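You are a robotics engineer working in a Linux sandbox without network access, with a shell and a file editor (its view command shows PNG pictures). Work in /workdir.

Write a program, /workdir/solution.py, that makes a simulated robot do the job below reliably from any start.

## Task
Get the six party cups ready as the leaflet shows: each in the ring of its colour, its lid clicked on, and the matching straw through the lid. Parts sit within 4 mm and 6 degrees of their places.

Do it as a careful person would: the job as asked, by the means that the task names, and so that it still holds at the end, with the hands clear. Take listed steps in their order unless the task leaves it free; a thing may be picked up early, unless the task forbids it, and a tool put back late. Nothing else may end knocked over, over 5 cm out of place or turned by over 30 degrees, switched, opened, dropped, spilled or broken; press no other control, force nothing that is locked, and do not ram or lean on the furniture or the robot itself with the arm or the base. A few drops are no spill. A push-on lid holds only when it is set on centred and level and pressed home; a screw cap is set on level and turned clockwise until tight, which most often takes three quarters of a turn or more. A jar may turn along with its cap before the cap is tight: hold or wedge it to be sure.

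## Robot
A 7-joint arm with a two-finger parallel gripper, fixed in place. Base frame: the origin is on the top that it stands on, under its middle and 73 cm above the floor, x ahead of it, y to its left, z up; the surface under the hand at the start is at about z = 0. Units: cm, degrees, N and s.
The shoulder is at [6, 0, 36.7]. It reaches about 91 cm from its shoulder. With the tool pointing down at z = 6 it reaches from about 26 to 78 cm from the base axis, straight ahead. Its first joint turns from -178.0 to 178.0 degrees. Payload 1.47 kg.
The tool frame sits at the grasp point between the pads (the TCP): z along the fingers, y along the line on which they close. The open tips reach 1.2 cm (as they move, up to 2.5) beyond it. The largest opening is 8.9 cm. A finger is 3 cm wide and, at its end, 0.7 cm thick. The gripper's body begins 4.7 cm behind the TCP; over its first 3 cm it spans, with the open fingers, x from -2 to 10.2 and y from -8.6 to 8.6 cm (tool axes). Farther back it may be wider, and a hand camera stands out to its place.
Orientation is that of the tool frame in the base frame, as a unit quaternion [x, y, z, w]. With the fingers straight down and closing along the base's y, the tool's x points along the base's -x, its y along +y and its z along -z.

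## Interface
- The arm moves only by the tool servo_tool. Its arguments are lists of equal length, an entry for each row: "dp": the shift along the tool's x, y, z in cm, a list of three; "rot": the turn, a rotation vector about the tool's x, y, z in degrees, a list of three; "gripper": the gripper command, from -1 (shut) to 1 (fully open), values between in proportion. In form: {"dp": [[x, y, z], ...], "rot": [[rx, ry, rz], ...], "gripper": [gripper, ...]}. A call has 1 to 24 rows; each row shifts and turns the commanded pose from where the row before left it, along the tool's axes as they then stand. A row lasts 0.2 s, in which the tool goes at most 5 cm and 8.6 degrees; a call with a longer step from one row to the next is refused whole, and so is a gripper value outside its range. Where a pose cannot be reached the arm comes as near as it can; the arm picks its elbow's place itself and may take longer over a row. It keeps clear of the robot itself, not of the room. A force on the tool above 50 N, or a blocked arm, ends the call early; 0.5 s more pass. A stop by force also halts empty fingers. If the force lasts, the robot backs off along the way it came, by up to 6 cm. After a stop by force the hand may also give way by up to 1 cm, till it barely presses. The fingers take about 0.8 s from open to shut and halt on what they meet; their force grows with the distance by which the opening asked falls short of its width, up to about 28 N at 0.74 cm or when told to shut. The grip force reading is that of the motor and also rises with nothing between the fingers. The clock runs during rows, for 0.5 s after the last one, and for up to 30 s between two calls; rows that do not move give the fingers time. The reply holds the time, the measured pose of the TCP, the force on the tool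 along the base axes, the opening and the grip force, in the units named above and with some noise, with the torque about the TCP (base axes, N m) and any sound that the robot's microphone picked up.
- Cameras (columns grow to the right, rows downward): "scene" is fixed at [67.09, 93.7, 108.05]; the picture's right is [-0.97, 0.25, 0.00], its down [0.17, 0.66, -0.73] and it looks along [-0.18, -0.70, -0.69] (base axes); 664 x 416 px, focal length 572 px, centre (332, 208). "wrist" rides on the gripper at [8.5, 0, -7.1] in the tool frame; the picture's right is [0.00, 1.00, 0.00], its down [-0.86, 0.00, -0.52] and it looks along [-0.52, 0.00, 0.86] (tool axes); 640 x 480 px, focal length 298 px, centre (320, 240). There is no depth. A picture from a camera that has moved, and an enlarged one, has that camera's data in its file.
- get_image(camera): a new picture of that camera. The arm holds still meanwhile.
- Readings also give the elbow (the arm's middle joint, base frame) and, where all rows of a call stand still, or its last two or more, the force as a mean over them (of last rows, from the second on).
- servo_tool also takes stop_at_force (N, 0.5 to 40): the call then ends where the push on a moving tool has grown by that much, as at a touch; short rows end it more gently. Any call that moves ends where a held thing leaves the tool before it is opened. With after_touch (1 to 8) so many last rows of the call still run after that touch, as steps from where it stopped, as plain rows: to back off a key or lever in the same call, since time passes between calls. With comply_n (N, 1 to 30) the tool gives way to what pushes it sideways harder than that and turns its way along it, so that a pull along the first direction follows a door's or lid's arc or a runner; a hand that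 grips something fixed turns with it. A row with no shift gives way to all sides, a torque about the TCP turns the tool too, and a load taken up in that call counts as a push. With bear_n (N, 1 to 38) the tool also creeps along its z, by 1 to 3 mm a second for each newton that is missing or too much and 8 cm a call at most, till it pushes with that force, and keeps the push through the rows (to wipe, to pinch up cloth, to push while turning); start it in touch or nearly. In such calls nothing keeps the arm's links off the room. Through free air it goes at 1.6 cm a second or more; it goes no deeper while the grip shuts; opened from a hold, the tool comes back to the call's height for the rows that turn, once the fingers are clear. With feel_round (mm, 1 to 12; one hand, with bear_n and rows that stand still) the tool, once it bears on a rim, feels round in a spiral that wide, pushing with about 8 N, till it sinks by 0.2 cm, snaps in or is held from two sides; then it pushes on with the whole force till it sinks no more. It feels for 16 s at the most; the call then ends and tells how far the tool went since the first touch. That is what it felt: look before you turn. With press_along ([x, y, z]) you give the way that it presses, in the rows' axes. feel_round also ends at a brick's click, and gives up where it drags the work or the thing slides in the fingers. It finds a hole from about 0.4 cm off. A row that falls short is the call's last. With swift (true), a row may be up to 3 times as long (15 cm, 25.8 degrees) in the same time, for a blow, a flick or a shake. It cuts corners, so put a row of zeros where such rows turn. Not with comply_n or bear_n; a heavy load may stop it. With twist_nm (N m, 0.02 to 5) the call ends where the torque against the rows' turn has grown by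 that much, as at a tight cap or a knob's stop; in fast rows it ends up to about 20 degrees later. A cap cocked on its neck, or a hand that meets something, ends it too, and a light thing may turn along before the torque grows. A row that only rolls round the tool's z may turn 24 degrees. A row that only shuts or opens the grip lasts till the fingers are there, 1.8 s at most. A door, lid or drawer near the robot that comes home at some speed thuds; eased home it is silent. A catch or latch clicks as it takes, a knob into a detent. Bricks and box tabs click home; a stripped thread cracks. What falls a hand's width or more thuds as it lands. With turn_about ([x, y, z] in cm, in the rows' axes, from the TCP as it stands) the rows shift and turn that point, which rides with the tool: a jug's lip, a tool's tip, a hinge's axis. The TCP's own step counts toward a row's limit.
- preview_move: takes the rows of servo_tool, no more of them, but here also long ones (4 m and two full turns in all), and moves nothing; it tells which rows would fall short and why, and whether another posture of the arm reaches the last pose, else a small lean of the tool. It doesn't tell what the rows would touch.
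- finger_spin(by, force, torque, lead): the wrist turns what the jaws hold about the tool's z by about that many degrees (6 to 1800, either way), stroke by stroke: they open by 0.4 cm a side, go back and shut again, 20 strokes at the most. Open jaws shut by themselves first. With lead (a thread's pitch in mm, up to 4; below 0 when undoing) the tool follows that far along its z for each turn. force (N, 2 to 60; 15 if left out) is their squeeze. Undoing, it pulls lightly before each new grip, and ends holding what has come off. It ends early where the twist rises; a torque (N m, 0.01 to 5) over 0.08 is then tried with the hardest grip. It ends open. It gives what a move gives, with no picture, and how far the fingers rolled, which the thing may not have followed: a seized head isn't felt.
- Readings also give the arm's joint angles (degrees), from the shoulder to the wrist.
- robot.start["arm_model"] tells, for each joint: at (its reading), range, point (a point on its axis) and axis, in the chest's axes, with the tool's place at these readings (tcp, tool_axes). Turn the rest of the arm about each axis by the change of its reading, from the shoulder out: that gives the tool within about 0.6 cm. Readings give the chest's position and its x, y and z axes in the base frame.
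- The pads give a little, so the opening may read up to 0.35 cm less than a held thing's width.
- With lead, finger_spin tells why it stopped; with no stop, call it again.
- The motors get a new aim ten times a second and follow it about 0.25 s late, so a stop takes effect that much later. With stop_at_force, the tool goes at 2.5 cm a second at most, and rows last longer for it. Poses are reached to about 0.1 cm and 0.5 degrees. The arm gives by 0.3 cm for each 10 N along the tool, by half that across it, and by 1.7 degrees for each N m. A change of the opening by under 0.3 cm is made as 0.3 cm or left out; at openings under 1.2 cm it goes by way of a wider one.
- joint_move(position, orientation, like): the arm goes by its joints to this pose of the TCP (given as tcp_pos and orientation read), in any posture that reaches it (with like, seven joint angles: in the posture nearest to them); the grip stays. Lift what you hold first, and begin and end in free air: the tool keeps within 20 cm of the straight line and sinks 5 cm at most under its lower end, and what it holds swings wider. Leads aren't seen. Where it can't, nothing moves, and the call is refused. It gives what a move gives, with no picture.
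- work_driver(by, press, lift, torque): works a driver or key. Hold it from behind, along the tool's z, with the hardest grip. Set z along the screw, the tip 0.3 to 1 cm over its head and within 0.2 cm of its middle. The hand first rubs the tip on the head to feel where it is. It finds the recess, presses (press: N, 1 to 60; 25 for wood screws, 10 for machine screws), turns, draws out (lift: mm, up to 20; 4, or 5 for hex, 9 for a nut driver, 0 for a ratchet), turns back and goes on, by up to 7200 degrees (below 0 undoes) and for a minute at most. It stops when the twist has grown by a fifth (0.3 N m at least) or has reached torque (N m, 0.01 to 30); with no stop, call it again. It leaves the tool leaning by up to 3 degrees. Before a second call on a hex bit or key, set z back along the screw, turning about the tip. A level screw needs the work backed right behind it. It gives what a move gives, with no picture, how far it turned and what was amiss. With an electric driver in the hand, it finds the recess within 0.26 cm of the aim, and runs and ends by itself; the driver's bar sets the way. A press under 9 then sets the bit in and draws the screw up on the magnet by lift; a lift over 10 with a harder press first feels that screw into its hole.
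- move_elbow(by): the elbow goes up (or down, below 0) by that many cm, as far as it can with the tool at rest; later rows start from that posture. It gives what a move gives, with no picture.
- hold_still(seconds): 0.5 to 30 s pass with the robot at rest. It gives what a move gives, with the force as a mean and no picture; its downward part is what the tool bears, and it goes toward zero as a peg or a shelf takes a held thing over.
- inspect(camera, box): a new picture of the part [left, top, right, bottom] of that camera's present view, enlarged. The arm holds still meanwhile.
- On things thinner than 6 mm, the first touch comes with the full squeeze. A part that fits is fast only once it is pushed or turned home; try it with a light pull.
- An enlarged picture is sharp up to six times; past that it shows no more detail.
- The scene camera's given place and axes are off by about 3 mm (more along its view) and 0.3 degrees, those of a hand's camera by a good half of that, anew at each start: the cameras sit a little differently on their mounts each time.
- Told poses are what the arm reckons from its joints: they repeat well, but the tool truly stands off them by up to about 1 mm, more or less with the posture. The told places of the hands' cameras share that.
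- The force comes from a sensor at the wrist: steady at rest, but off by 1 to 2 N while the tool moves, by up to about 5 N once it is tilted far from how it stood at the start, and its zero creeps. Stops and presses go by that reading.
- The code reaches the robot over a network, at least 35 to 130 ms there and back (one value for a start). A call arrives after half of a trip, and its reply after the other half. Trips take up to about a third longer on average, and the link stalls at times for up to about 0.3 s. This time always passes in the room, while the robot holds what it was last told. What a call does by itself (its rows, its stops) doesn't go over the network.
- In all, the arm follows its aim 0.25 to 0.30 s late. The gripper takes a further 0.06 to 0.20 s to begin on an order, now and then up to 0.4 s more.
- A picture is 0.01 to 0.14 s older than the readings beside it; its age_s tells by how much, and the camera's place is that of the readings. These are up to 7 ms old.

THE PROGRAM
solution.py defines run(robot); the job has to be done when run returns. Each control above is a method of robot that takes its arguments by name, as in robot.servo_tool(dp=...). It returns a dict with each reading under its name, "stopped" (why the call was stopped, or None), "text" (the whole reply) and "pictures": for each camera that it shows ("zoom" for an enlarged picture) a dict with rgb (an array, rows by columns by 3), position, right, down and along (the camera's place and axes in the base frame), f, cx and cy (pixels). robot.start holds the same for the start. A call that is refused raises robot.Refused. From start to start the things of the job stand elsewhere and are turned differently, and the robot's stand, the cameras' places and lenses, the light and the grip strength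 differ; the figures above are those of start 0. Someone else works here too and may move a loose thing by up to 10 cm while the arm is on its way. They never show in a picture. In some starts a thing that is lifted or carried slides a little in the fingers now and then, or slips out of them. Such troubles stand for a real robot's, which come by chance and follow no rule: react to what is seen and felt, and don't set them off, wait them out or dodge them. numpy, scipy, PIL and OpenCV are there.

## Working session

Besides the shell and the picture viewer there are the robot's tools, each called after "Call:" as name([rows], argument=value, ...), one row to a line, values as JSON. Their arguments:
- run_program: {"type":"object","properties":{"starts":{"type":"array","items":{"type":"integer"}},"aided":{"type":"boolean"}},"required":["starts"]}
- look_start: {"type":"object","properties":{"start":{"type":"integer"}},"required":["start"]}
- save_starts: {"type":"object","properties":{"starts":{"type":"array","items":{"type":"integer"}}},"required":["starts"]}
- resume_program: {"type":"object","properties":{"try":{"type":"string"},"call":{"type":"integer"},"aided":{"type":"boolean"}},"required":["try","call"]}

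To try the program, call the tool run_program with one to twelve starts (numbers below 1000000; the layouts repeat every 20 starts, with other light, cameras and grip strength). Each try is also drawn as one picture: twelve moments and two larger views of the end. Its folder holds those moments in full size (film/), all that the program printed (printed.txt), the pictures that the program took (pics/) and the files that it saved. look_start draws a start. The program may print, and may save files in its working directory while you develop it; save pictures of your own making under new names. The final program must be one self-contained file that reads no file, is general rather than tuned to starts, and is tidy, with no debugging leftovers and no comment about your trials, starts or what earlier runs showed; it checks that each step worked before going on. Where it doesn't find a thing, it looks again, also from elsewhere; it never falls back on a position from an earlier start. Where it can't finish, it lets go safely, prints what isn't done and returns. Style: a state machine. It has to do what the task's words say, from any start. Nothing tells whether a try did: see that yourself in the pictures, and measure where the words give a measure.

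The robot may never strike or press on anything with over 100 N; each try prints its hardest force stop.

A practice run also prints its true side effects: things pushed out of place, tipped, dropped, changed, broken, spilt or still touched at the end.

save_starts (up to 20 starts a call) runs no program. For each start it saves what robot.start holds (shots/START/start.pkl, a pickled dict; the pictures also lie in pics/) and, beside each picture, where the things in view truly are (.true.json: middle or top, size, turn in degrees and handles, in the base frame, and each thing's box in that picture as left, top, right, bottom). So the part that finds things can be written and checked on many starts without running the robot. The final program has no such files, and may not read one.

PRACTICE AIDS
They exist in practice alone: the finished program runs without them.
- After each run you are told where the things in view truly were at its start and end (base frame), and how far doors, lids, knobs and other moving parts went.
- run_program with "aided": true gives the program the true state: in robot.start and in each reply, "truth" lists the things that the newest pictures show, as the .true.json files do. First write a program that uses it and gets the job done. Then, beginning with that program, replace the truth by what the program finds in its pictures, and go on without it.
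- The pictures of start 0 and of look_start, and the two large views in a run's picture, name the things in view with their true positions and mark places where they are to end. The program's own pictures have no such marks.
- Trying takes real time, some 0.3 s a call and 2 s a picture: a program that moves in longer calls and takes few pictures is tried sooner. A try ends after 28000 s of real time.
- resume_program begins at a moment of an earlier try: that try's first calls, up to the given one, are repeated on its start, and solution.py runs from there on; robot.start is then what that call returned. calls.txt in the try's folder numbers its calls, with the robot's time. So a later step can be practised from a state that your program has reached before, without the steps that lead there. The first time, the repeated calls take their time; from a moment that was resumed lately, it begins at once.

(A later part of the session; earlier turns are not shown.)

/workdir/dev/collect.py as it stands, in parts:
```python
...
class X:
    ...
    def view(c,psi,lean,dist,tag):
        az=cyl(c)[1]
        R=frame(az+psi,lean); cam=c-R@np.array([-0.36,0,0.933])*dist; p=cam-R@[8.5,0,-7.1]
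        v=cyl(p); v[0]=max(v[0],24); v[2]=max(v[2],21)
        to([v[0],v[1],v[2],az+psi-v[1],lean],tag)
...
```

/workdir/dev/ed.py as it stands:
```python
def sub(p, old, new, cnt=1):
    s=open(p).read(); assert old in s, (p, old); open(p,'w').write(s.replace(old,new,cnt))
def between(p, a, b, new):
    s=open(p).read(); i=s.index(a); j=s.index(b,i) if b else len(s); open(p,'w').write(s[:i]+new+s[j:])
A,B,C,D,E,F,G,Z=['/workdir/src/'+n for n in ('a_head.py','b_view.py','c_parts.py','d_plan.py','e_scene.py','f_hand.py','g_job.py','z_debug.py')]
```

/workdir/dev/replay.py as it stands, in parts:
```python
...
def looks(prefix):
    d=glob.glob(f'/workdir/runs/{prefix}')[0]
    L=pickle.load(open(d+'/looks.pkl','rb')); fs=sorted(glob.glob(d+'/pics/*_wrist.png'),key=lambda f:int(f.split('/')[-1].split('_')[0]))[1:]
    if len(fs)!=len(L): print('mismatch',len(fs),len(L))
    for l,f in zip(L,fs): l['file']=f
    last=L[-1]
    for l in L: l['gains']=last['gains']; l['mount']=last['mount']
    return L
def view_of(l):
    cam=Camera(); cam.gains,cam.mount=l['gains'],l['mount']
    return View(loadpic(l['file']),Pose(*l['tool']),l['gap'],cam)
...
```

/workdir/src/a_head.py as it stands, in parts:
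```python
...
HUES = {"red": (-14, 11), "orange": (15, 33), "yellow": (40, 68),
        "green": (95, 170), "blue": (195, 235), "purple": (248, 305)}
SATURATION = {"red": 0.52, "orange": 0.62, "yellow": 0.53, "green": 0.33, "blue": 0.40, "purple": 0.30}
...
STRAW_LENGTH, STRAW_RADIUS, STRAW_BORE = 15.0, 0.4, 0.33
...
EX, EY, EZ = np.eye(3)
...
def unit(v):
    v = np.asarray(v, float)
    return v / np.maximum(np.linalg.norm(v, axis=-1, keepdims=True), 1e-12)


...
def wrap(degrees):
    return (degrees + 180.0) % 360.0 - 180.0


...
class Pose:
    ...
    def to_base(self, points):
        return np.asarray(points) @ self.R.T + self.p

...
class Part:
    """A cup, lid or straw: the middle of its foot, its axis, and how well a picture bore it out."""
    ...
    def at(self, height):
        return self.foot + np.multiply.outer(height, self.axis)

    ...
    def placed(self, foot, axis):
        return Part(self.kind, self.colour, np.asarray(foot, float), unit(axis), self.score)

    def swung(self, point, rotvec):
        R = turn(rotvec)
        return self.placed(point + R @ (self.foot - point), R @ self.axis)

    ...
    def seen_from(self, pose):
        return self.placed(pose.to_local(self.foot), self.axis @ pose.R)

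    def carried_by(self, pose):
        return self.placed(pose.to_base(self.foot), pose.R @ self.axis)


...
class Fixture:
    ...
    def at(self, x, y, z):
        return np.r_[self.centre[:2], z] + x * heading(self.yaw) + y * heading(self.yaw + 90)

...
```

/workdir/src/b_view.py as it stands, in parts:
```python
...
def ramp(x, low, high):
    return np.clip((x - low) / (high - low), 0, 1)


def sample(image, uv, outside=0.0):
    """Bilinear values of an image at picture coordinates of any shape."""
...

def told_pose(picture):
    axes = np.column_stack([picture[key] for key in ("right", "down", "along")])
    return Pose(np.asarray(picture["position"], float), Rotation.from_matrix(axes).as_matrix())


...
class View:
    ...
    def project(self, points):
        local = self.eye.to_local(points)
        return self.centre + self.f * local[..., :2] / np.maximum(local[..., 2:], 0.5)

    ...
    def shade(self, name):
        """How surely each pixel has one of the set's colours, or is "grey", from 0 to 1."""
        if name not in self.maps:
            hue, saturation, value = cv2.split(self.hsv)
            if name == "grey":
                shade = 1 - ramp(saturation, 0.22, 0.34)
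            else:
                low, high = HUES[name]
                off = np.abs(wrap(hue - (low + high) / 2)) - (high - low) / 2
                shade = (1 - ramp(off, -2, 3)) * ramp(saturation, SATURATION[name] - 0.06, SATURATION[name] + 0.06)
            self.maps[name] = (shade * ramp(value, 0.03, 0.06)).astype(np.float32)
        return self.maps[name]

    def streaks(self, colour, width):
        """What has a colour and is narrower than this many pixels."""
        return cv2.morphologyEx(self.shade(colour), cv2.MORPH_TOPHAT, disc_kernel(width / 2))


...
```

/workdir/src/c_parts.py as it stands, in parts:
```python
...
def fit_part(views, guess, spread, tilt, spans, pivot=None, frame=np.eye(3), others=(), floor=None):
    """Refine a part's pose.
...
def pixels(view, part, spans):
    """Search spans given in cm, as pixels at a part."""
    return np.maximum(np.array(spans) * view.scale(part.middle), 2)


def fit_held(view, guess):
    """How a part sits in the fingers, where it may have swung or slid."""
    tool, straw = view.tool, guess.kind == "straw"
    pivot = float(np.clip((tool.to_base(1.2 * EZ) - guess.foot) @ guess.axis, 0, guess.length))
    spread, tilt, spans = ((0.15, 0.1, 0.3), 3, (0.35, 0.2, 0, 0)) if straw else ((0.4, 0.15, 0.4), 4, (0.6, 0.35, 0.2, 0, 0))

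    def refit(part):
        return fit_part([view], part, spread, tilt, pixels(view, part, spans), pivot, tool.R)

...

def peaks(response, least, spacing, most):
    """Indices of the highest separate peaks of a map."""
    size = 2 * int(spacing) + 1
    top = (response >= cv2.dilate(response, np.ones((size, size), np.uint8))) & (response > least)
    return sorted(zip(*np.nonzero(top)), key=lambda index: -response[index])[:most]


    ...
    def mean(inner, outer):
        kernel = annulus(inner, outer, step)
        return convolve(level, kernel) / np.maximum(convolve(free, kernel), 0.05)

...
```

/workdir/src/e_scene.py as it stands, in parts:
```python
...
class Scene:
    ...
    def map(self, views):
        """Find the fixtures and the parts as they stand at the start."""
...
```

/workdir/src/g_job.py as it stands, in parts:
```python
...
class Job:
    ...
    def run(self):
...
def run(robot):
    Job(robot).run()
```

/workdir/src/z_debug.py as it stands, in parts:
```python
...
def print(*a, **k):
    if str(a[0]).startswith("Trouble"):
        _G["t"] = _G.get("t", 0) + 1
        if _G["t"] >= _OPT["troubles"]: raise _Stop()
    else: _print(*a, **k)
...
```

View /workdir/view/a.png

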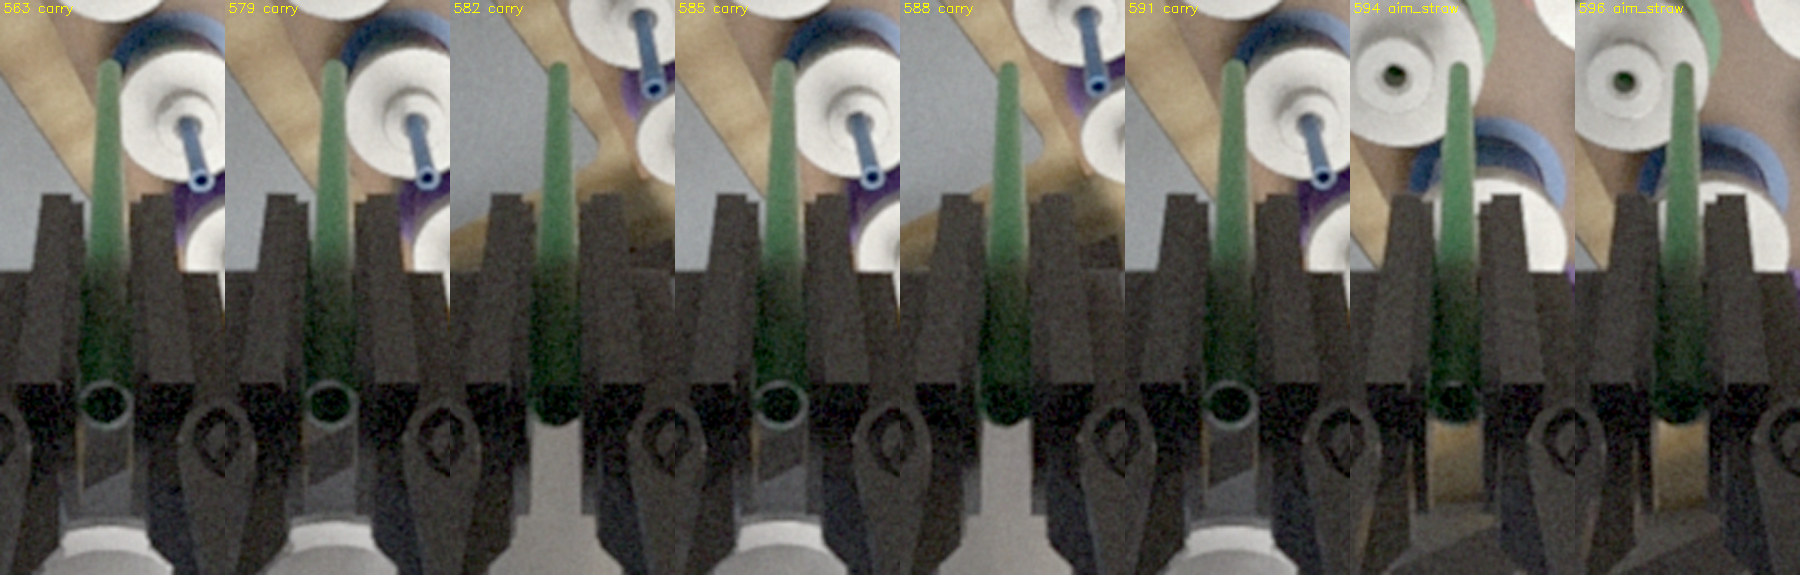

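```bash
cd /workdir/dev; cat > e1.py <<'E'
from ed import *
between(B,'''        if name not in self.maps:
''','    def streaks(','''        if name not in self.maps:
            self.maps[name] = shade_of(self.hsv, name) * ramp(self.hsv[..., 2], 0.03, 0.06)
        return self.maps[name]

''')
sub(B,'def told_pose(picture):','''def shade_of(hsv, name, paleness=1.0):
    """How surely each pixel has one of the set's colours, or is "grey", from 0 to 1."""
    hue, saturation = hsv[..., 0], hsv[..., 1] * paleness
    if name == "grey":
        return 1 - ramp(saturation, 0.22, 0.34)
    low, high = HUES[name]
    off = np.abs(wrap(hue - (low + high) / 2)) - (high - low) / 2
    return (1 - ramp(off, -2, 3)) * ramp(saturation, SATURATION[name] - 0.06, SATURATION[name] + 0.06)


def told_pose(picture):''')
sub(B,'''        """How surely each pixel has one of the set's colours, or is "grey", from 0 to 1."""
        if name''','''        if name''')
between(C,'def fit_held(view, guess):','def peaks(','''def straw_shade(view, straw, points):
    """How surely the picture has a straw's colour at points along its line, taken over its width."""
    sideways = unit(np.cross(straw.axis, view.eye.p - straw.middle))
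    rgb = sample(view.rgb, view.project(points[:, None] + np.outer(np.linspace(-0.22, 0.22, 11), sideways))).mean(1)
    return shade_of(cv2.cvtColor(cv2.blur(rgb[None], (3, 1)), cv2.COLOR_RGB2HSV)[0], straw.colour, 1.3)


def ends_agree(view, straw):
    """How well a straw's colour runs up to its two ends and no farther, from -1 to 1."""
    total, steps = 0.0, np.arange(0.15, 0.9, 0.05)
    for centre, out in ((straw.foot, -straw.axis), (straw.top, straw.axis)):
        sight = unit(view.eye.p - centre)
        way, rim = unit(out - (out @ sight) * sight), STRAW_RADIUS * (out @ sight)
        inside, beyond = (straw_shade(view, straw, centre + np.outer(each, way)) for each in (-rim - steps, abs(rim) + steps))
        total += (inside.mean() - beyond.mean()) / 2
    return total


def upper_end(view, held):
    """The height along a held straw's axis up to which its colour runs in the picture."""
    straw, heights = held.carried_by(view.tool), STRAW_LENGTH + np.arange(-1.8, 2.8, 0.05)
    return heights[np.cumsum(straw_shade(view, straw, straw.at(heights)) - 0.4).argmax()]


def fit_held(view, guess):
    """How a part sits in the fingers, where it may have swung or slid."""
    tool, straw = view.tool, guess.kind == "straw"
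    pivot = float(np.clip((tool.to_base(1.2 * EZ) - guess.foot) @ guess.axis, 0, guess.length))
    spread, tilt, spans = ((0.15, 0.1, 0.3), 3, (0.35, 0.2, 0, 0)) if straw else ((0.4, 0.15, 0.4), 4, (0.6, 0.35, 0.2, 0, 0))

    def refit(part):
        return fit_part([view], part, spread, tilt, pixels(view, part, spans), pivot, tool.R)

    def merit(part):
        return part.score + (0.6 * ends_agree(view, part) if straw else 0.0)

    def swings(part, axis, angles):
        return [part.swung(part.top if straw else part.at(pivot), angle * axis) for angle in angles]

    def slides(part, way, lengths):
        return [part.placed(part.foot + length * way, part.axis) for length in lengths]

    def better(best, starts):
        rival = max(map(refit, starts), key=merit)
        return max(refit(rival), rival, key=merit) if merit(rival) > merit(best) + (0.15 if straw else 0.08) else best

    best, closing = refit(guess), tool.R[:, 1]
    sideways = unit(np.cross(guess.axis, closing))
    if straw:
        best = better(best, swings(guess, closing, np.arange(-30, 31, 2.5)))
        sight, lengths = unit(view.eye.p - best.foot), np.arange(-1.2, 3.7, 0.4)
        feet = best.foot + np.outer(lengths, sight) / max(sight @ best.axis, 0.5)
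        return better(best, [best.placed(foot, top - foot) for foot, top in zip(feet, best.at(STRAW_LENGTH + lengths))])
    best = better(best, swings(guess, closing, (-30, -20, -10, 10, 20, 30)))
    shifts = (-1.6, -0.8, 0.8, 1.6)
    return better(best, slides(best, best.axis, shifts) + slides(best, sideways, shifts) + swings(best, sideways, (-10, 10)))


''')
E
python3 e1.py; cat > t28.py <<'E'
from replay import *
import sys,os
from multiprocessing import Pool
def one(run):
    out=[]; rng=np.random.default_rng(1); L=looks(run); seen=set()
    for i,l in enumerate(L):
        if l['held'] and l['held']['kind']=='straw':
            if l['step'] not in seen: seen.add(l['step']); h0=Part(**l['held']); ok=True
            if l['state']=='thread_straw':
                if ok: out.append(('u',run[-3:],l['n'],upper_end(view_of(l),h0)-upper_end(view_of(L[i-1]),h0),upper_end(view_of(l),h0)))
                ok=False
            if l['state'] in('carry','aim_straw') and ok:
                v=view_of(l); t=h0.carried_by(v.tool); g=t.swung(t.at(13),rng.choice([-12,-6,6,12])*v.tool.R[:,1]); g=g.placed(g.at(rng.choice([-1.5,-0.7,0,0.7,1.2])),g.axis)
                r=[]
                for q in (t,g):
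                    s=fit_held(v,q); d=s.seen_from(v.tool).foot-h0.foot; r.append((d[0],d[2],s.score))
                out.append((l['state'][0],run[-3:],l['n'],r))
    return out
if __name__=='__main__':
    runs=['024_start%d'%k for k in (200,201,202,203,205,206,208,209,210)]
    with Pool(2) as P: out=sum(P.map(one,runs),[])
    for st in 'ca':
        for k,nm in enumerate(('true prior','perturbed')):
            R=[(o,o[3][k]) for o in out if o[0]==st]; bad=[(o[1],o[2],np.round(r[:2],1).tolist()) for o,r in R if np.hypot(*r[:2])>0.7]
            print(st,nm,len(R),'bad',len(bad),bad[:9],'min score %.2f'%min(r[2] for o,r in R),'rms',np.std([r[:2] for o,r in R if np.hypot(*r[:2])<0.7],0))
    U=[o for o in out if o[0]=='u']; print('upper',[(o[1],o[2],round(o[3],2)) for o in U if abs(o[3])>0.3],np.percentile([o[4] for o in U],[0,5,50,95,100]))
E
time OMP_NUM_THREADS=1 python3 t28.py
```

```text
c true prior 64 bad 2 [('202', 423, [-0.7, 1.3]), ('208', 627, [0.3, -1.5])] min score 0.41 rms [0.13 0.06]
c perturbed 64 bad 9 [('201', 463, [0.4, -0.8]), ('202', 417, [-1.0, 2.7]), ('202', 423, [-0.7, 1.2]), ('202', 579, [0.5, -0.7]), ('206', 446, [-0.4, 0.7]), ('206', 476, [0.4, -1.3]), ('208', 530, [-0.3, 0.7]), ('208', 627, [0.2, -1.2]), ('208', 655, [-0.4, 0.8])] min score 0.39 rms [0.13 0.23]
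a true prior 56 bad 1 [('208', 630, [0.5, -1.9])] min score 0.48 rms [0.11 0.07]
a perturbed 56 bad 3 [('206', 553, [3.0, -0.1]), ('208', 630, [0.2, -1.2]), ('209', 454, [3.0, -0.1])] min score 0.55 rms [0.15 0.25]
upper [('202', 431, np.float64(-0.6)), ('202', 463, np.float64(-0.65)), ('206', 409, np.float64(-0.55)), ('208', 495, np.float64(-1.4)), ('210', 428, np.float64(-0.45))] [13.2  14.53 15.15 15.25 16.6 ]
real	2m46.564s
user	5m19.094s
sys	0m0.301s
```

```bash
cd /workdir; wc -l src/*; cat build.sh; cat src/a_head.py src/b_view.py
```

```text
  211 src/a_head.py
  324 src/b_view.py
  421 src/c_parts.py
  323 src/d_plan.py
   97 src/e_scene.py
  135 src/f_hand.py
  418 src/g_job.py
   93 src/z_debug.py
 2022 total
#!/bin/bash
cd /workdir
if [ "$1" = final ]; then cat src/[a-h]_*.py > solution.py; else cat src/[a-h]_*.py src/z_debug.py > solution.py; fi
python3 -m py_compile solution.py && wc -l solution.py
"""Party cup set: six cups into their rings, six lids clicked on, six straws through the lids.

Things are found by fitting their known shapes to pictures of the wrist camera, whose mount is
calibrated on the carrier's rings. Grasps and routes are checked against a model of the hand, the
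arm and all that was seen. A state machine takes the leaflet's steps in order and checks each one.
Units: cm, degrees, N; base frame unless said otherwise.
"""
from collections import Counter
from contextlib import suppress
from dataclasses import dataclass
from itertools import combinations

import cv2
import numpy as np
from scipy.optimize import linear_sum_assignment
from scipy.spatial.transform import Rotation

# The set. Heights of a part are measured from its foot along its axis.
KINDS = ("cup", "lid", "straw")
COLOURS = ("yellow", "orange", "red", "purple", "blue", "green")
HUES = {"red": (-14, 11), "orange": (15, 33), "yellow": (40, 68),
        "green": (95, 170), "blue": (195, 235), "purple": (248, 305)}
SATURATION = {"red": 0.52, "orange": 0.62, "yellow": 0.53, "green": 0.33, "blue": 0.40, "purple": 0.30}
SLOTS = {"red": (-8.2, 4.2), "orange": (0.0, 4.2), "yellow": (8.2, 4.2),
         "green": (-8.2, -4.2), "blue": (0.0, -4.2), "purple": (8.2, -4.2)}
MAT_TOP = 0.6
CARRIER_HALF, CARRIER_TOP, CARRIER_FLOOR = (13.5, 8.8), 5.8, 2.2
RING_INNER, RING_OUTER = 2.65, 3.6
CUP_HEIGHT, CUP_RIM, CUP_FOOT, CUP_WALL = 8.5, 2.9, 2.26, 0.16
CUP_FLOOR = (2.19, 0.4)
LID_RADIUS, LID_DISC, LID_HEIGHT, HUB_RADIUS = 3.16, 0.945, 2.245, 1.4
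LID_PROFILE = np.array([(3.0, 0.0), (LID_RADIUS, 0.0), (LID_RADIUS, 0.69), (3.045, LID_DISC), (HUB_RADIUS, LID_DISC),
                        (HUB_RADIUS, 2.14), (1.3, LID_HEIGHT), (0.675, LID_HEIGHT), (0.47, 2.04)])
STRAW_LENGTH, STRAW_RADIUS, STRAW_BORE = 15.0, 0.4, 0.33
RACK_TOP, RACK_PITCH = 4.1, 4.4
RIM_LEVEL, LID_RESTING, LID_SEATED, STRAW_SEATED = 10.7, 10.1, 9.97, 2.6
LEAFLET_WIDTH, LEAFLET_HEIGHT, LEAFLET_SLOPE = 42.0, 29.7, 60.0

# The robot.
SHOULDER = np.array([6.0, 0.0, 36.7])
FULL_GAP, PALM = 8.9, -4.7
CAMERA_AT = np.array([8.5, 0.0, -7.1])
LINE_OF_SIGHT = np.array([-0.36, 0.0, 0.933])

# Handling: a part's width, the fingers' opening round it, the opening asked to hold it, how much a
# slanted grasp is disliked, and how far short of a grasp the hand stops to look.
WIDTH = {"cup": 5.6, "lid": 2.8, "straw": 0.7}
OPENING = {"cup": 7.3, "lid": 4.3, "straw": 2.6}
SQUEEZE = {"cup": 5.25, "lid": 0.0}
LEAN_PRICE = {"cup": 0.35, "lid": 0.9, "straw": 0.5}
STANDOFF = 7.5
PINCHES = (0.8, 0.78, 0.76, 0.74, 0.74) + (0.72,) * 7 + (0.7,) * 8
CONVINCING = {"cup": 0.35, "lid": 0.55, "straw": 0.4}

EX, EY, EZ = np.eye(3)
TOOL_DOWN = np.diag([1.0, -1.0, -1.0])


class Trouble(Exception):
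    """A step that did not go as it should."""


# ---------------------------------------------------------------- geometry

def unit(v):
    v = np.asarray(v, float)
    return v / np.maximum(np.linalg.norm(v, axis=-1, keepdims=True), 1e-12)


def turn(rotvec):
    """Matrix of a rotation vector in degrees."""
    return Rotation.from_rotvec(np.asarray(rotvec, float), degrees=True).as_matrix()


def turn_of(matrix):
    return Rotation.from_matrix(matrix).as_rotvec(degrees=True)


def angle_between(a, b):
    return float(np.degrees(np.arccos(np.clip(unit(a) @ unit(b), -1, 1))))


def align(a, b):
    """The least rotation that takes direction a to direction b."""
    normal = np.cross(a, b)
    if np.linalg.norm(normal) < 1e-9:
        normal = across(a)[0]
    return turn(unit(normal) * angle_between(a, b))


def across(axis):
    """Two unit vectors square to the axis and to each other."""
    first = unit(np.cross(axis, EY if abs(axis[1]) < 0.8 else EX))
    return first, np.cross(axis, first)


def wrap(degrees):
    return (degrees + 180.0) % 360.0 - 180.0


def heading(degrees):
    return np.array([np.cos(np.radians(degrees)), np.sin(np.radians(degrees)), 0.0])


def bearing(point):
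    """Direction of a point as seen from the arm's first axis."""
    return float(np.degrees(np.arctan2(point[1] - SHOULDER[1], point[0] - SHOULDER[0])))


def reach(point):
    return float(np.hypot(point[0] - SHOULDER[0], point[1] - SHOULDER[1]))


def apart(a, b):
    """Distance seen from above."""
    return float(np.hypot(a[0] - b[0], a[1] - b[1]))


def tool_axes(yaw, lean):
    """Fingers down and the camera on the side of yaw; lean swings the fingers to that side."""
    return turn(np.multiply.outer(yaw, EZ)) @ turn(np.multiply.outer(lean, -EY)) @ TOOL_DOWN


def tip_reach(gap):
    """How far the finger tips lie beyond the TCP; the fingers swing on 5.5 cm links."""
    return np.sqrt(5.5 ** 2 - (gap / 2 - 0.9) ** 2) - 3.0


@dataclass
class Pose:
    """A place and the axes there; or a stack of these."""
    p: np.ndarray
    R: np.ndarray

    def to_base(self, points):
        return np.asarray(points) @ self.R.T + self.p

    def to_local(self, points):
        return (np.asarray(points) - self.p) @ self.R

    def moved(self, shift):
        return Pose(self.p + shift, self.R)

    def backed(self, distance):
        return self.moved(-distance * self.R[..., 2])

    def __getitem__(self, index):
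        return Pose(self.p[index], self.R[index])


@dataclass(eq=False)
class Part:
    """A cup, lid or straw: the middle of its foot, its axis, and how well a picture bore it out."""
    kind: str
    colour: str
    foot: np.ndarray
    axis: np.ndarray
    score: float = 0.0

    def at(self, height):
        return self.foot + np.multiply.outer(height, self.axis)

    @property
    def name(self):
        return f"{self.colour} {self.kind}" if self.colour else self.kind

    @property
    def length(self):
        return {"cup": CUP_HEIGHT, "lid": LID_HEIGHT, "straw": STRAW_LENGTH}[self.kind]

    @property
    def middle(self):
        return self.at(self.length / 2)

    @property
    def top(self):
        return self.at(self.length)

    @property
    def tilt(self):
        return angle_between(self.axis, EZ)

    def placed(self, foot, axis):
        return Part(self.kind, self.colour, np.asarray(foot, float), unit(axis), self.score)

    def swung(self, point, rotvec):
        R = turn(rotvec)
        return self.placed(point + R @ (self.foot - point), R @ self.axis)

    def flipped(self):
        return self.placed(self.top, -self.axis)

    def seen_from(self, pose):
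        return self.placed(pose.to_local(self.foot), self.axis @ pose.R)

    def carried_by(self, pose):
        return self.placed(pose.to_base(self.foot), pose.R @ self.axis)


@dataclass
class Fixture:
    """The carrier, the rack or the leaflet: where it stands and how it is turned."""
    centre: np.ndarray
    yaw: float
    score: float = 0.0

    def at(self, x, y, z):
        return np.r_[self.centre[:2], z] + x * heading(self.yaw) + y * heading(self.yaw + 90)

    def slot(self, colour, z=CARRIER_TOP):
        return self.at(*SLOTS[colour], z)


# ---------------------------------------------------------------- pictures

def ramp(x, low, high):
    return np.clip((x - low) / (high - low), 0, 1)


def sample(image, uv, outside=0.0):
    """Bilinear values of an image at picture coordinates of any shape."""
    flat = np.nan_to_num(uv.reshape(-1, 2) - 0.5).clip(-1e4, 1e4).astype(np.float32)
    count = len(flat)
    grid = np.zeros((max(-(-count // 1024), 1) * 1024, 2), np.float32)
    grid[:count] = flat
    values = cv2.remap(image, grid.reshape(-1, 1024, 2), None, cv2.INTER_LINEAR,
                       borderMode=cv2.BORDER_CONSTANT, borderValue=outside)
    return values.reshape(-1, *image.shape[2:])[:count].reshape(uv.shape[:-1] + image.shape[2:])


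def box_corners(xs, ys, zs):
    return np.array([[x, y, z] for x in xs for y in ys for z in zs], float)


def hand_hulls(gap):
    """Convex pieces of the hand that the wrist camera can see, in the tool frame."""
    tip, half = tip_reach(gap), gap / 2
    pieces = [box_corners((-2, 2.1), (-5.2, 5.2), (-6.5, -4.6))]
    for side in (1, -1):
        pad = box_corners((-1.55, 1.55), (side * half, side * (half + 0.8)), (tip - 4.0, tip))
        joint = box_corners((-1.6, 1.6), (side * half, side * (half + 2.1)), (tip - 5.4, tip - 3.7))
        links = box_corners((-1.6, 1.6), (side * min(half, 1.3), side * (half + 4.0)), (-6.5, tip - 6.0))
        pieces += [np.vstack([pad, joint[joint[:, 2] > tip - 4] * [0.6, 1, 1]]), np.vstack([joint, links])]
    return pieces


def shade_of(hsv, name, paleness=1.0):
    """How surely each pixel has one of the set's colours, or is "grey", from 0 to 1."""
    hue, saturation = hsv[..., 0], hsv[..., 1] * paleness
    if name == "grey":
        return 1 - ramp(saturation, 0.22, 0.34)
    low, high = HUES[name]
    off = np.abs(wrap(hue - (low + high) / 2)) - (high - low) / 2
    return (1 - ramp(off, -2, 3)) * ramp(saturation, SATURATION[name] - 0.06, SATURATION[name] + 0.06)


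def told_pose(picture):
    axes = np.column_stack([picture[key] for key in ("right", "down", "along")])
    return Pose(np.asarray(picture["position"], float), Rotation.from_matrix(axes).as_matrix())


class Camera:
    """What is learnt about the wrist camera: its colour cast and how it sits on its mount."""

    def __init__(self):
        self.gains = np.ones(3, np.float32)
        self.mount = np.zeros(6)

    def balance(self, pictures):
        """Find the greys, as the cluster of colours nearest to neutral, and make them neutral."""
        pixels = np.vstack([p["rgb"][::4, ::4].reshape(-1, 3) for p in pictures]).astype(float)
        pixels = pixels[(pixels.min(1) > 45) & (pixels.max(1) < 250)]
        tint = np.log(pixels[:, [0, 2]] / pixels[:, [1]])
        grey = np.zeros(2)
        for radius in (0.26, 0.22, 0.18, 0.14, 0.12, 0.12):
            near = np.linalg.norm(tint - grey, axis=1) < radius
            if near.any():
                grey = tint[near].mean(0)
        self.gains = np.exp([-grey[0], 0.0, -grey[1]]).astype(np.float32)


class View:
    """A wrist picture with its camera's pose, the tool's pose and a mask of what the hand hides."""

    def __init__(self, picture, tool, gap, camera):
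        self.tool = tool
        self.f, self.centre = picture["f"], np.array([picture["cx"], picture["cy"]])
        self.told = told_pose(picture)
        self.remount(camera.mount)
        self.rgb = picture["rgb"].astype(np.float32) * camera.gains / 255
        self.tone = np.sqrt(cv2.GaussianBlur(self.rgb, (0, 0), 0.7))
        self.hsv = cv2.cvtColor(cv2.GaussianBlur(self.rgb, (0, 0), 0.8), cv2.COLOR_RGB2HSV)
        self.maps = {}
        hand = self.outline([self.tool.to_base(hull) for hull in hand_hulls(gap)])
        margin = 2 * int(self.f / 100) + 1
        self.free = 1 - cv2.dilate(hand, np.ones((margin, margin), np.uint8)).astype(np.float32)

    def remount(self, mount):
        self.eye = Pose(self.told.to_base(mount[:3]), self.told.R @ turn(mount[3:]))

    def project(self, points):
        local = self.eye.to_local(points)
        return self.centre + self.f * local[..., :2] / np.maximum(local[..., 2:], 0.5)

    def ray(self, uv):
        return self.eye.R @ np.r_[(np.asarray(uv) - self.centre) / self.f, 1.0]

    def on_level(self, uv, z):
        """The point at height z that shows at these picture coordinates."""
        ray = self.ray(uv)
        return self.eye.p + ray * (z - self.eye.p[2]) / min(ray[2], -1e-3)

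    def scale(self, point):
        """Pixels per cm at a point."""
        return self.f / max(self.eye.to_local(point)[2], 0.5)

    def sees(self, points):
        return sample(self.free, self.project(points)) > 0.99

    def outline(self, hulls):
        """A mask of the convex hulls of some sets of points."""
        mask = np.zeros(self.rgb.shape[:2], np.uint8)
        for hull in hulls:
            uv = np.int32((self.project(hull).clip(-4000, 4000) - 0.5) * 8)
            cv2.fillConvexPoly(mask, cv2.convexHull(uv), 1, shift=3)
        return mask

    def shade(self, name):
        if name not in self.maps:
            self.maps[name] = shade_of(self.hsv, name) * ramp(self.hsv[..., 2], 0.03, 0.06)
        return self.maps[name]

    def streaks(self, colour, width):
        """What has a colour and is narrower than this many pixels."""
        return cv2.morphologyEx(self.shade(colour), cv2.MORPH_TOPHAT, disc_kernel(width / 2))


def disc_kernel(radius):
    size = 2 * max(int(round(radius)), 1) + 1
    return cv2.getStructuringElement(cv2.MORPH_ELLIPSE, (size, size))


def level_grid(centre, half, step, z):
    """Points of a level square; rows run along y and columns along x."""
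    ticks = np.arange(-half, half + step / 2, step)
    x, y = np.meshgrid(centre[0] + ticks, centre[1] + ticks)
    return np.stack([x, y, np.full_like(x, z)], -1)


def annulus(inner, outer, step):
    ticks = np.arange(-round(outer / step), round(outer / step) + 1) * step
    radius = np.hypot(*np.meshgrid(ticks, ticks))
    kernel = ((radius >= inner) & (radius <= outer)).astype(np.float32)
    return kernel / kernel.sum()


def shifted(image, shift):
    """The value that lies this many cells away, for each cell of a map."""
    return cv2.warpAffine(image, np.float32([[1, 0, -shift[0]], [0, 1, -shift[1]]]), image.shape[::-1])


def convolve(image, kernel):
    return cv2.filter2D(image, -1, kernel, borderType=cv2.BORDER_CONSTANT)


# ---------------------------------------------------------------- fitting shapes to edges

@dataclass
class Edge:
    """Points on one edge of a shape, with the direction in which each leads off the shape.

    The shape's side of the edge should have the colour inside; where it has not, as on a glossy wall
    seen at a slant, the edge counts with the weight pale. A rising edge gets brighter off the shape.
    """
    points: np.ndarray
    along: np.ndarray
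    off: np.ndarray
    shown: np.ndarray
    inside: str = None
    outside_differs: bool = False
    contrast: float = 0.06
    pale: float = 0.0
    rising: bool = False


def circle(centre, axis, radius, count):
    """Points of a circle with their tangents and outward directions."""
    first, second = across(axis)
    angles = np.arange(count)[:, None] * 2 * np.pi / count
    radial = np.cos(angles) * first + np.sin(angles) * second
    return centre + radius * radial, np.cross(axis, radial), radial


def find_edge(view, edge, span):
    """Search across an edge for the step in the picture: its place, the way across and a weight."""
    uv = view.project(edge.points)
    along = unit(view.project(edge.points + 0.02 * edge.along) - uv)
    normal = along[:, ::-1] * [1, -1]
    normal *= np.where(np.sum(normal * (view.project(edge.points + 0.02 * edge.off) - uv), 1) < 0, -1, 1)[:, None]
    offsets = np.arange(-span - 3, span + 3.1, 0.5)
    probes = uv[:, None] + offsets[:, None] * normal[:, None]
    tone = sum(sample(view.tone, probes + side * along[:, None]) for side in (-1, 0, 1)) / 3
    step = np.linalg.norm(tone[:, 8:-4] - tone[:, 4:-8], axis=2)
    gate = np.ones_like(step)
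    if edge.rising:
        gate *= np.sum(tone[:, 8:-4] - tone[:, 4:-8], axis=2) > 0
    if edge.inside:
        shade = sample(view.shade(edge.inside), probes)
        gate *= edge.pale + (1 - edge.pale) * np.maximum(shade[:, 2:-10], shade[:, :-12])
        if edge.outside_differs:
            gate *= 1 - 0.7 * np.minimum(shade[:, 10:-2], shade[:, 12:])
    offsets = offsets[6:-6]
    rows = np.arange(len(uv))
    peaks = (step[:, 1:-1] >= step[:, :-2]) & (step[:, 1:-1] > step[:, 2:])
    merit = peaks * (np.sqrt(step) * gate * (1 - 0.5 * (offsets / span) ** 2))[:, 1:-1]
    best = merit.argmax(1) + 1
    left, middle, right = (step[rows, best + k] for k in (-1, 0, 1))
    offset = offsets[best] + 0.25 * (right - left) / np.maximum(2 * middle - left - right, 1e-6)
    usable = edge.shown & (sample(view.free, probes[:, [4, -5]]).min(1) > 0.99)
    weight = usable * peaks[rows, best - 1] * gate[rows, best] * ramp(middle / edge.contrast, 0.25, 1.0)
    return uv + offset.clip(-span, span)[:, None] * normal, normal, weight, usable


def fit_edges(views, shape, start, spread, spans, visible=None, pixel=0.5, enough=0.25):
    """Fit shape(x, view), a list of edges, to pictures, with a prior of this spread round start.

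    Returns x and the share of the visible edge points that the pictures bear out; that share is
    lowered if fewer than enough of all points are visible.
    """
    start, spread = np.asarray(start, float), np.asarray(spread, float)
    x = start.copy()

    def misses(at, found):
        gaps = []
        for view, (targets, normals) in zip(views, found):
            points = np.vstack([edge.points for edge in shape(at, view)])
            gaps.append(np.sum((view.project(points) - targets) * normals, 1))
        return np.concatenate(gaps)

    for span in spans:
        hits = [[np.concatenate(column) for column in zip(*(find_edge(view, e, span) for e in (visible or shape)(x, view)))]
                for view in views]
        found = [hit[:2] for hit in hits]
        weight, usable = (np.concatenate([hit[k] for hit in hits]) for k in (2, 3))
        miss = misses(x, found)
        slopes = np.column_stack([(misses(x + 1e-3 * e, found) - miss) / 1e-3 for e in np.eye(len(x))])
        change = np.zeros(len(x))
        for width in np.geomspace(span / 2, max(span / 6, pixel), 5):
            w = weight / (1 + ((miss + slopes @ change) / width) ** 2) ** 2 / max(span / 3, 2 * pixel) ** 2
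            normal = slopes.T @ (w[:, None] * slopes) + np.diag(spread ** -2.0)
            change = -np.linalg.solve(normal, slopes.T @ (w * miss) + (x - start) / spread ** 2)
        x = x + change
    borne = weight * (np.abs(miss + slopes @ change) < 2.5 * pixel)
    return x, float(borne.sum() / max(usable.sum(), enough * len(usable), 1))


def hidden_by(view, points, parts):
    """Which points lie behind one of these cups or lids, as the camera sees them."""
    hidden = np.zeros(len(points), bool)
    lines = points - view.eye.p
    for part in parts:
        low, high = {"cup": (CUP_FOOT, CUP_RIM), "lid": (LID_RADIUS, LID_RADIUS),
                     "straw": (STRAW_RADIUS, STRAW_RADIUS)}[part.kind]
        length = LID_DISC if part.kind == "lid" else part.length
        for share in np.linspace(0, 1, {"cup": 9, "lid": 2, "straw": 30}[part.kind]):
            centre = part.at(share * length) - view.eye.p
            facing = lines @ part.axis
            way = (centre @ part.axis) / np.where(np.abs(facing) < 1e-6, 1e-6, facing)
            off = np.linalg.norm(way[:, None] * lines - centre, axis=1)
            hidden |= (way > 0) & (way < 0.995) & (off < low + share * (high - low) + 0.15)
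    return hidden


# ---------------------------------------------------------------- the carrier

def ring_edges(carrier, view, parts):
    edges = []
    for colour in COLOURS:
        centre = carrier.slot(colour)
        filled = any(part.kind == "cup" and apart(part.foot, centre) < 1 for part in parts)
        for radius, sense in ((RING_OUTER, 1), (RING_INNER, -1))[:1 if filled else 2]:
            points, along, radial = circle(centre, EZ, radius, 36)
            edges.append(Edge(points, along, sense * radial, ~hidden_by(view, points, parts), colour, True, 0.08))
    return edges


def fit_carrier(views, guess, parts=(), spans=(6, 3, 2)):
    """Refine the carrier's pose; parts may hide it, and those that stand in it move with it."""
    def at(x):
        return Fixture(x[:2], x[2])

    def shape(x, view):
        return ring_edges(at(x), view, parts)

    x, score = fit_edges(views, shape, np.r_[guess.centre[:2], guess.yaw], (2, 2, 10), spans)
    return Fixture(x[:2], x[2], score)


def search_carrier(views, centre, half, step=0.5):
    """The pose at which the pattern of coloured rings shows best in the pictures."""
    grid = level_grid(centre, half, step, CARRIER_TOP)
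    band, beyond = annulus(RING_INNER + 0.1, RING_OUTER - 0.1, step), annulus(RING_OUTER + 0.3, RING_OUTER + 1.1, step)
    uvs = [view.project(grid) for view in views]
    frees = [sample(view.free, uv) * ramp(view.eye.p[2] / np.linalg.norm(grid - view.eye.p, axis=2), 0.45, 0.7)
             for view, uv in zip(views, uvs)]
    seen = sum(frees)
    rings = {}
    for colour in COLOURS:
        shade = sum(sample(view.shade(colour), uv) * free for view, uv, free in zip(views, uvs, frees))
        shade = (shade / np.maximum(seen, 0.5)).astype(np.float32)
        rings[colour] = np.sqrt(np.maximum(convolve(shade, band) - convolve(shade, beyond), 0))
    best = Fixture(np.asarray(centre[:2], float), 0.0)
    for yaw in range(-180, 180, 3):
        total = 0
        for colour in COLOURS:
            total = total + shifted(rings[colour], Fixture(np.zeros(2), yaw).slot(colour) / step)
        peak = np.unravel_index(total.argmax(), total.shape)
        if total[peak] / 6 > best.score:
            best = Fixture(grid[peak][:2], float(yaw), float(total[peak] / 6))
    return best


def calibrate(views, carrier, camera):
    """Find the camera's mount from pictures of the rings taken from several sides."""
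    def shape(x, view):
        view.remount(x[3:])
        return ring_edges(Fixture(x[:2], x[2]), view, ())

    start = np.r_[carrier.centre[:2], carrier.yaw, np.zeros(6)]
    x, score = fit_edges(views, shape, start, (2, 2, 10) + (0.2,) * 3 + (0.25,) * 3, (8, 6, 4, 2, 2))
    for view in views:
        view.remount(x[3:])
    if score > 0.6:
        camera.mount = x[3:]
    return Fixture(x[:2], x[2], score)
```

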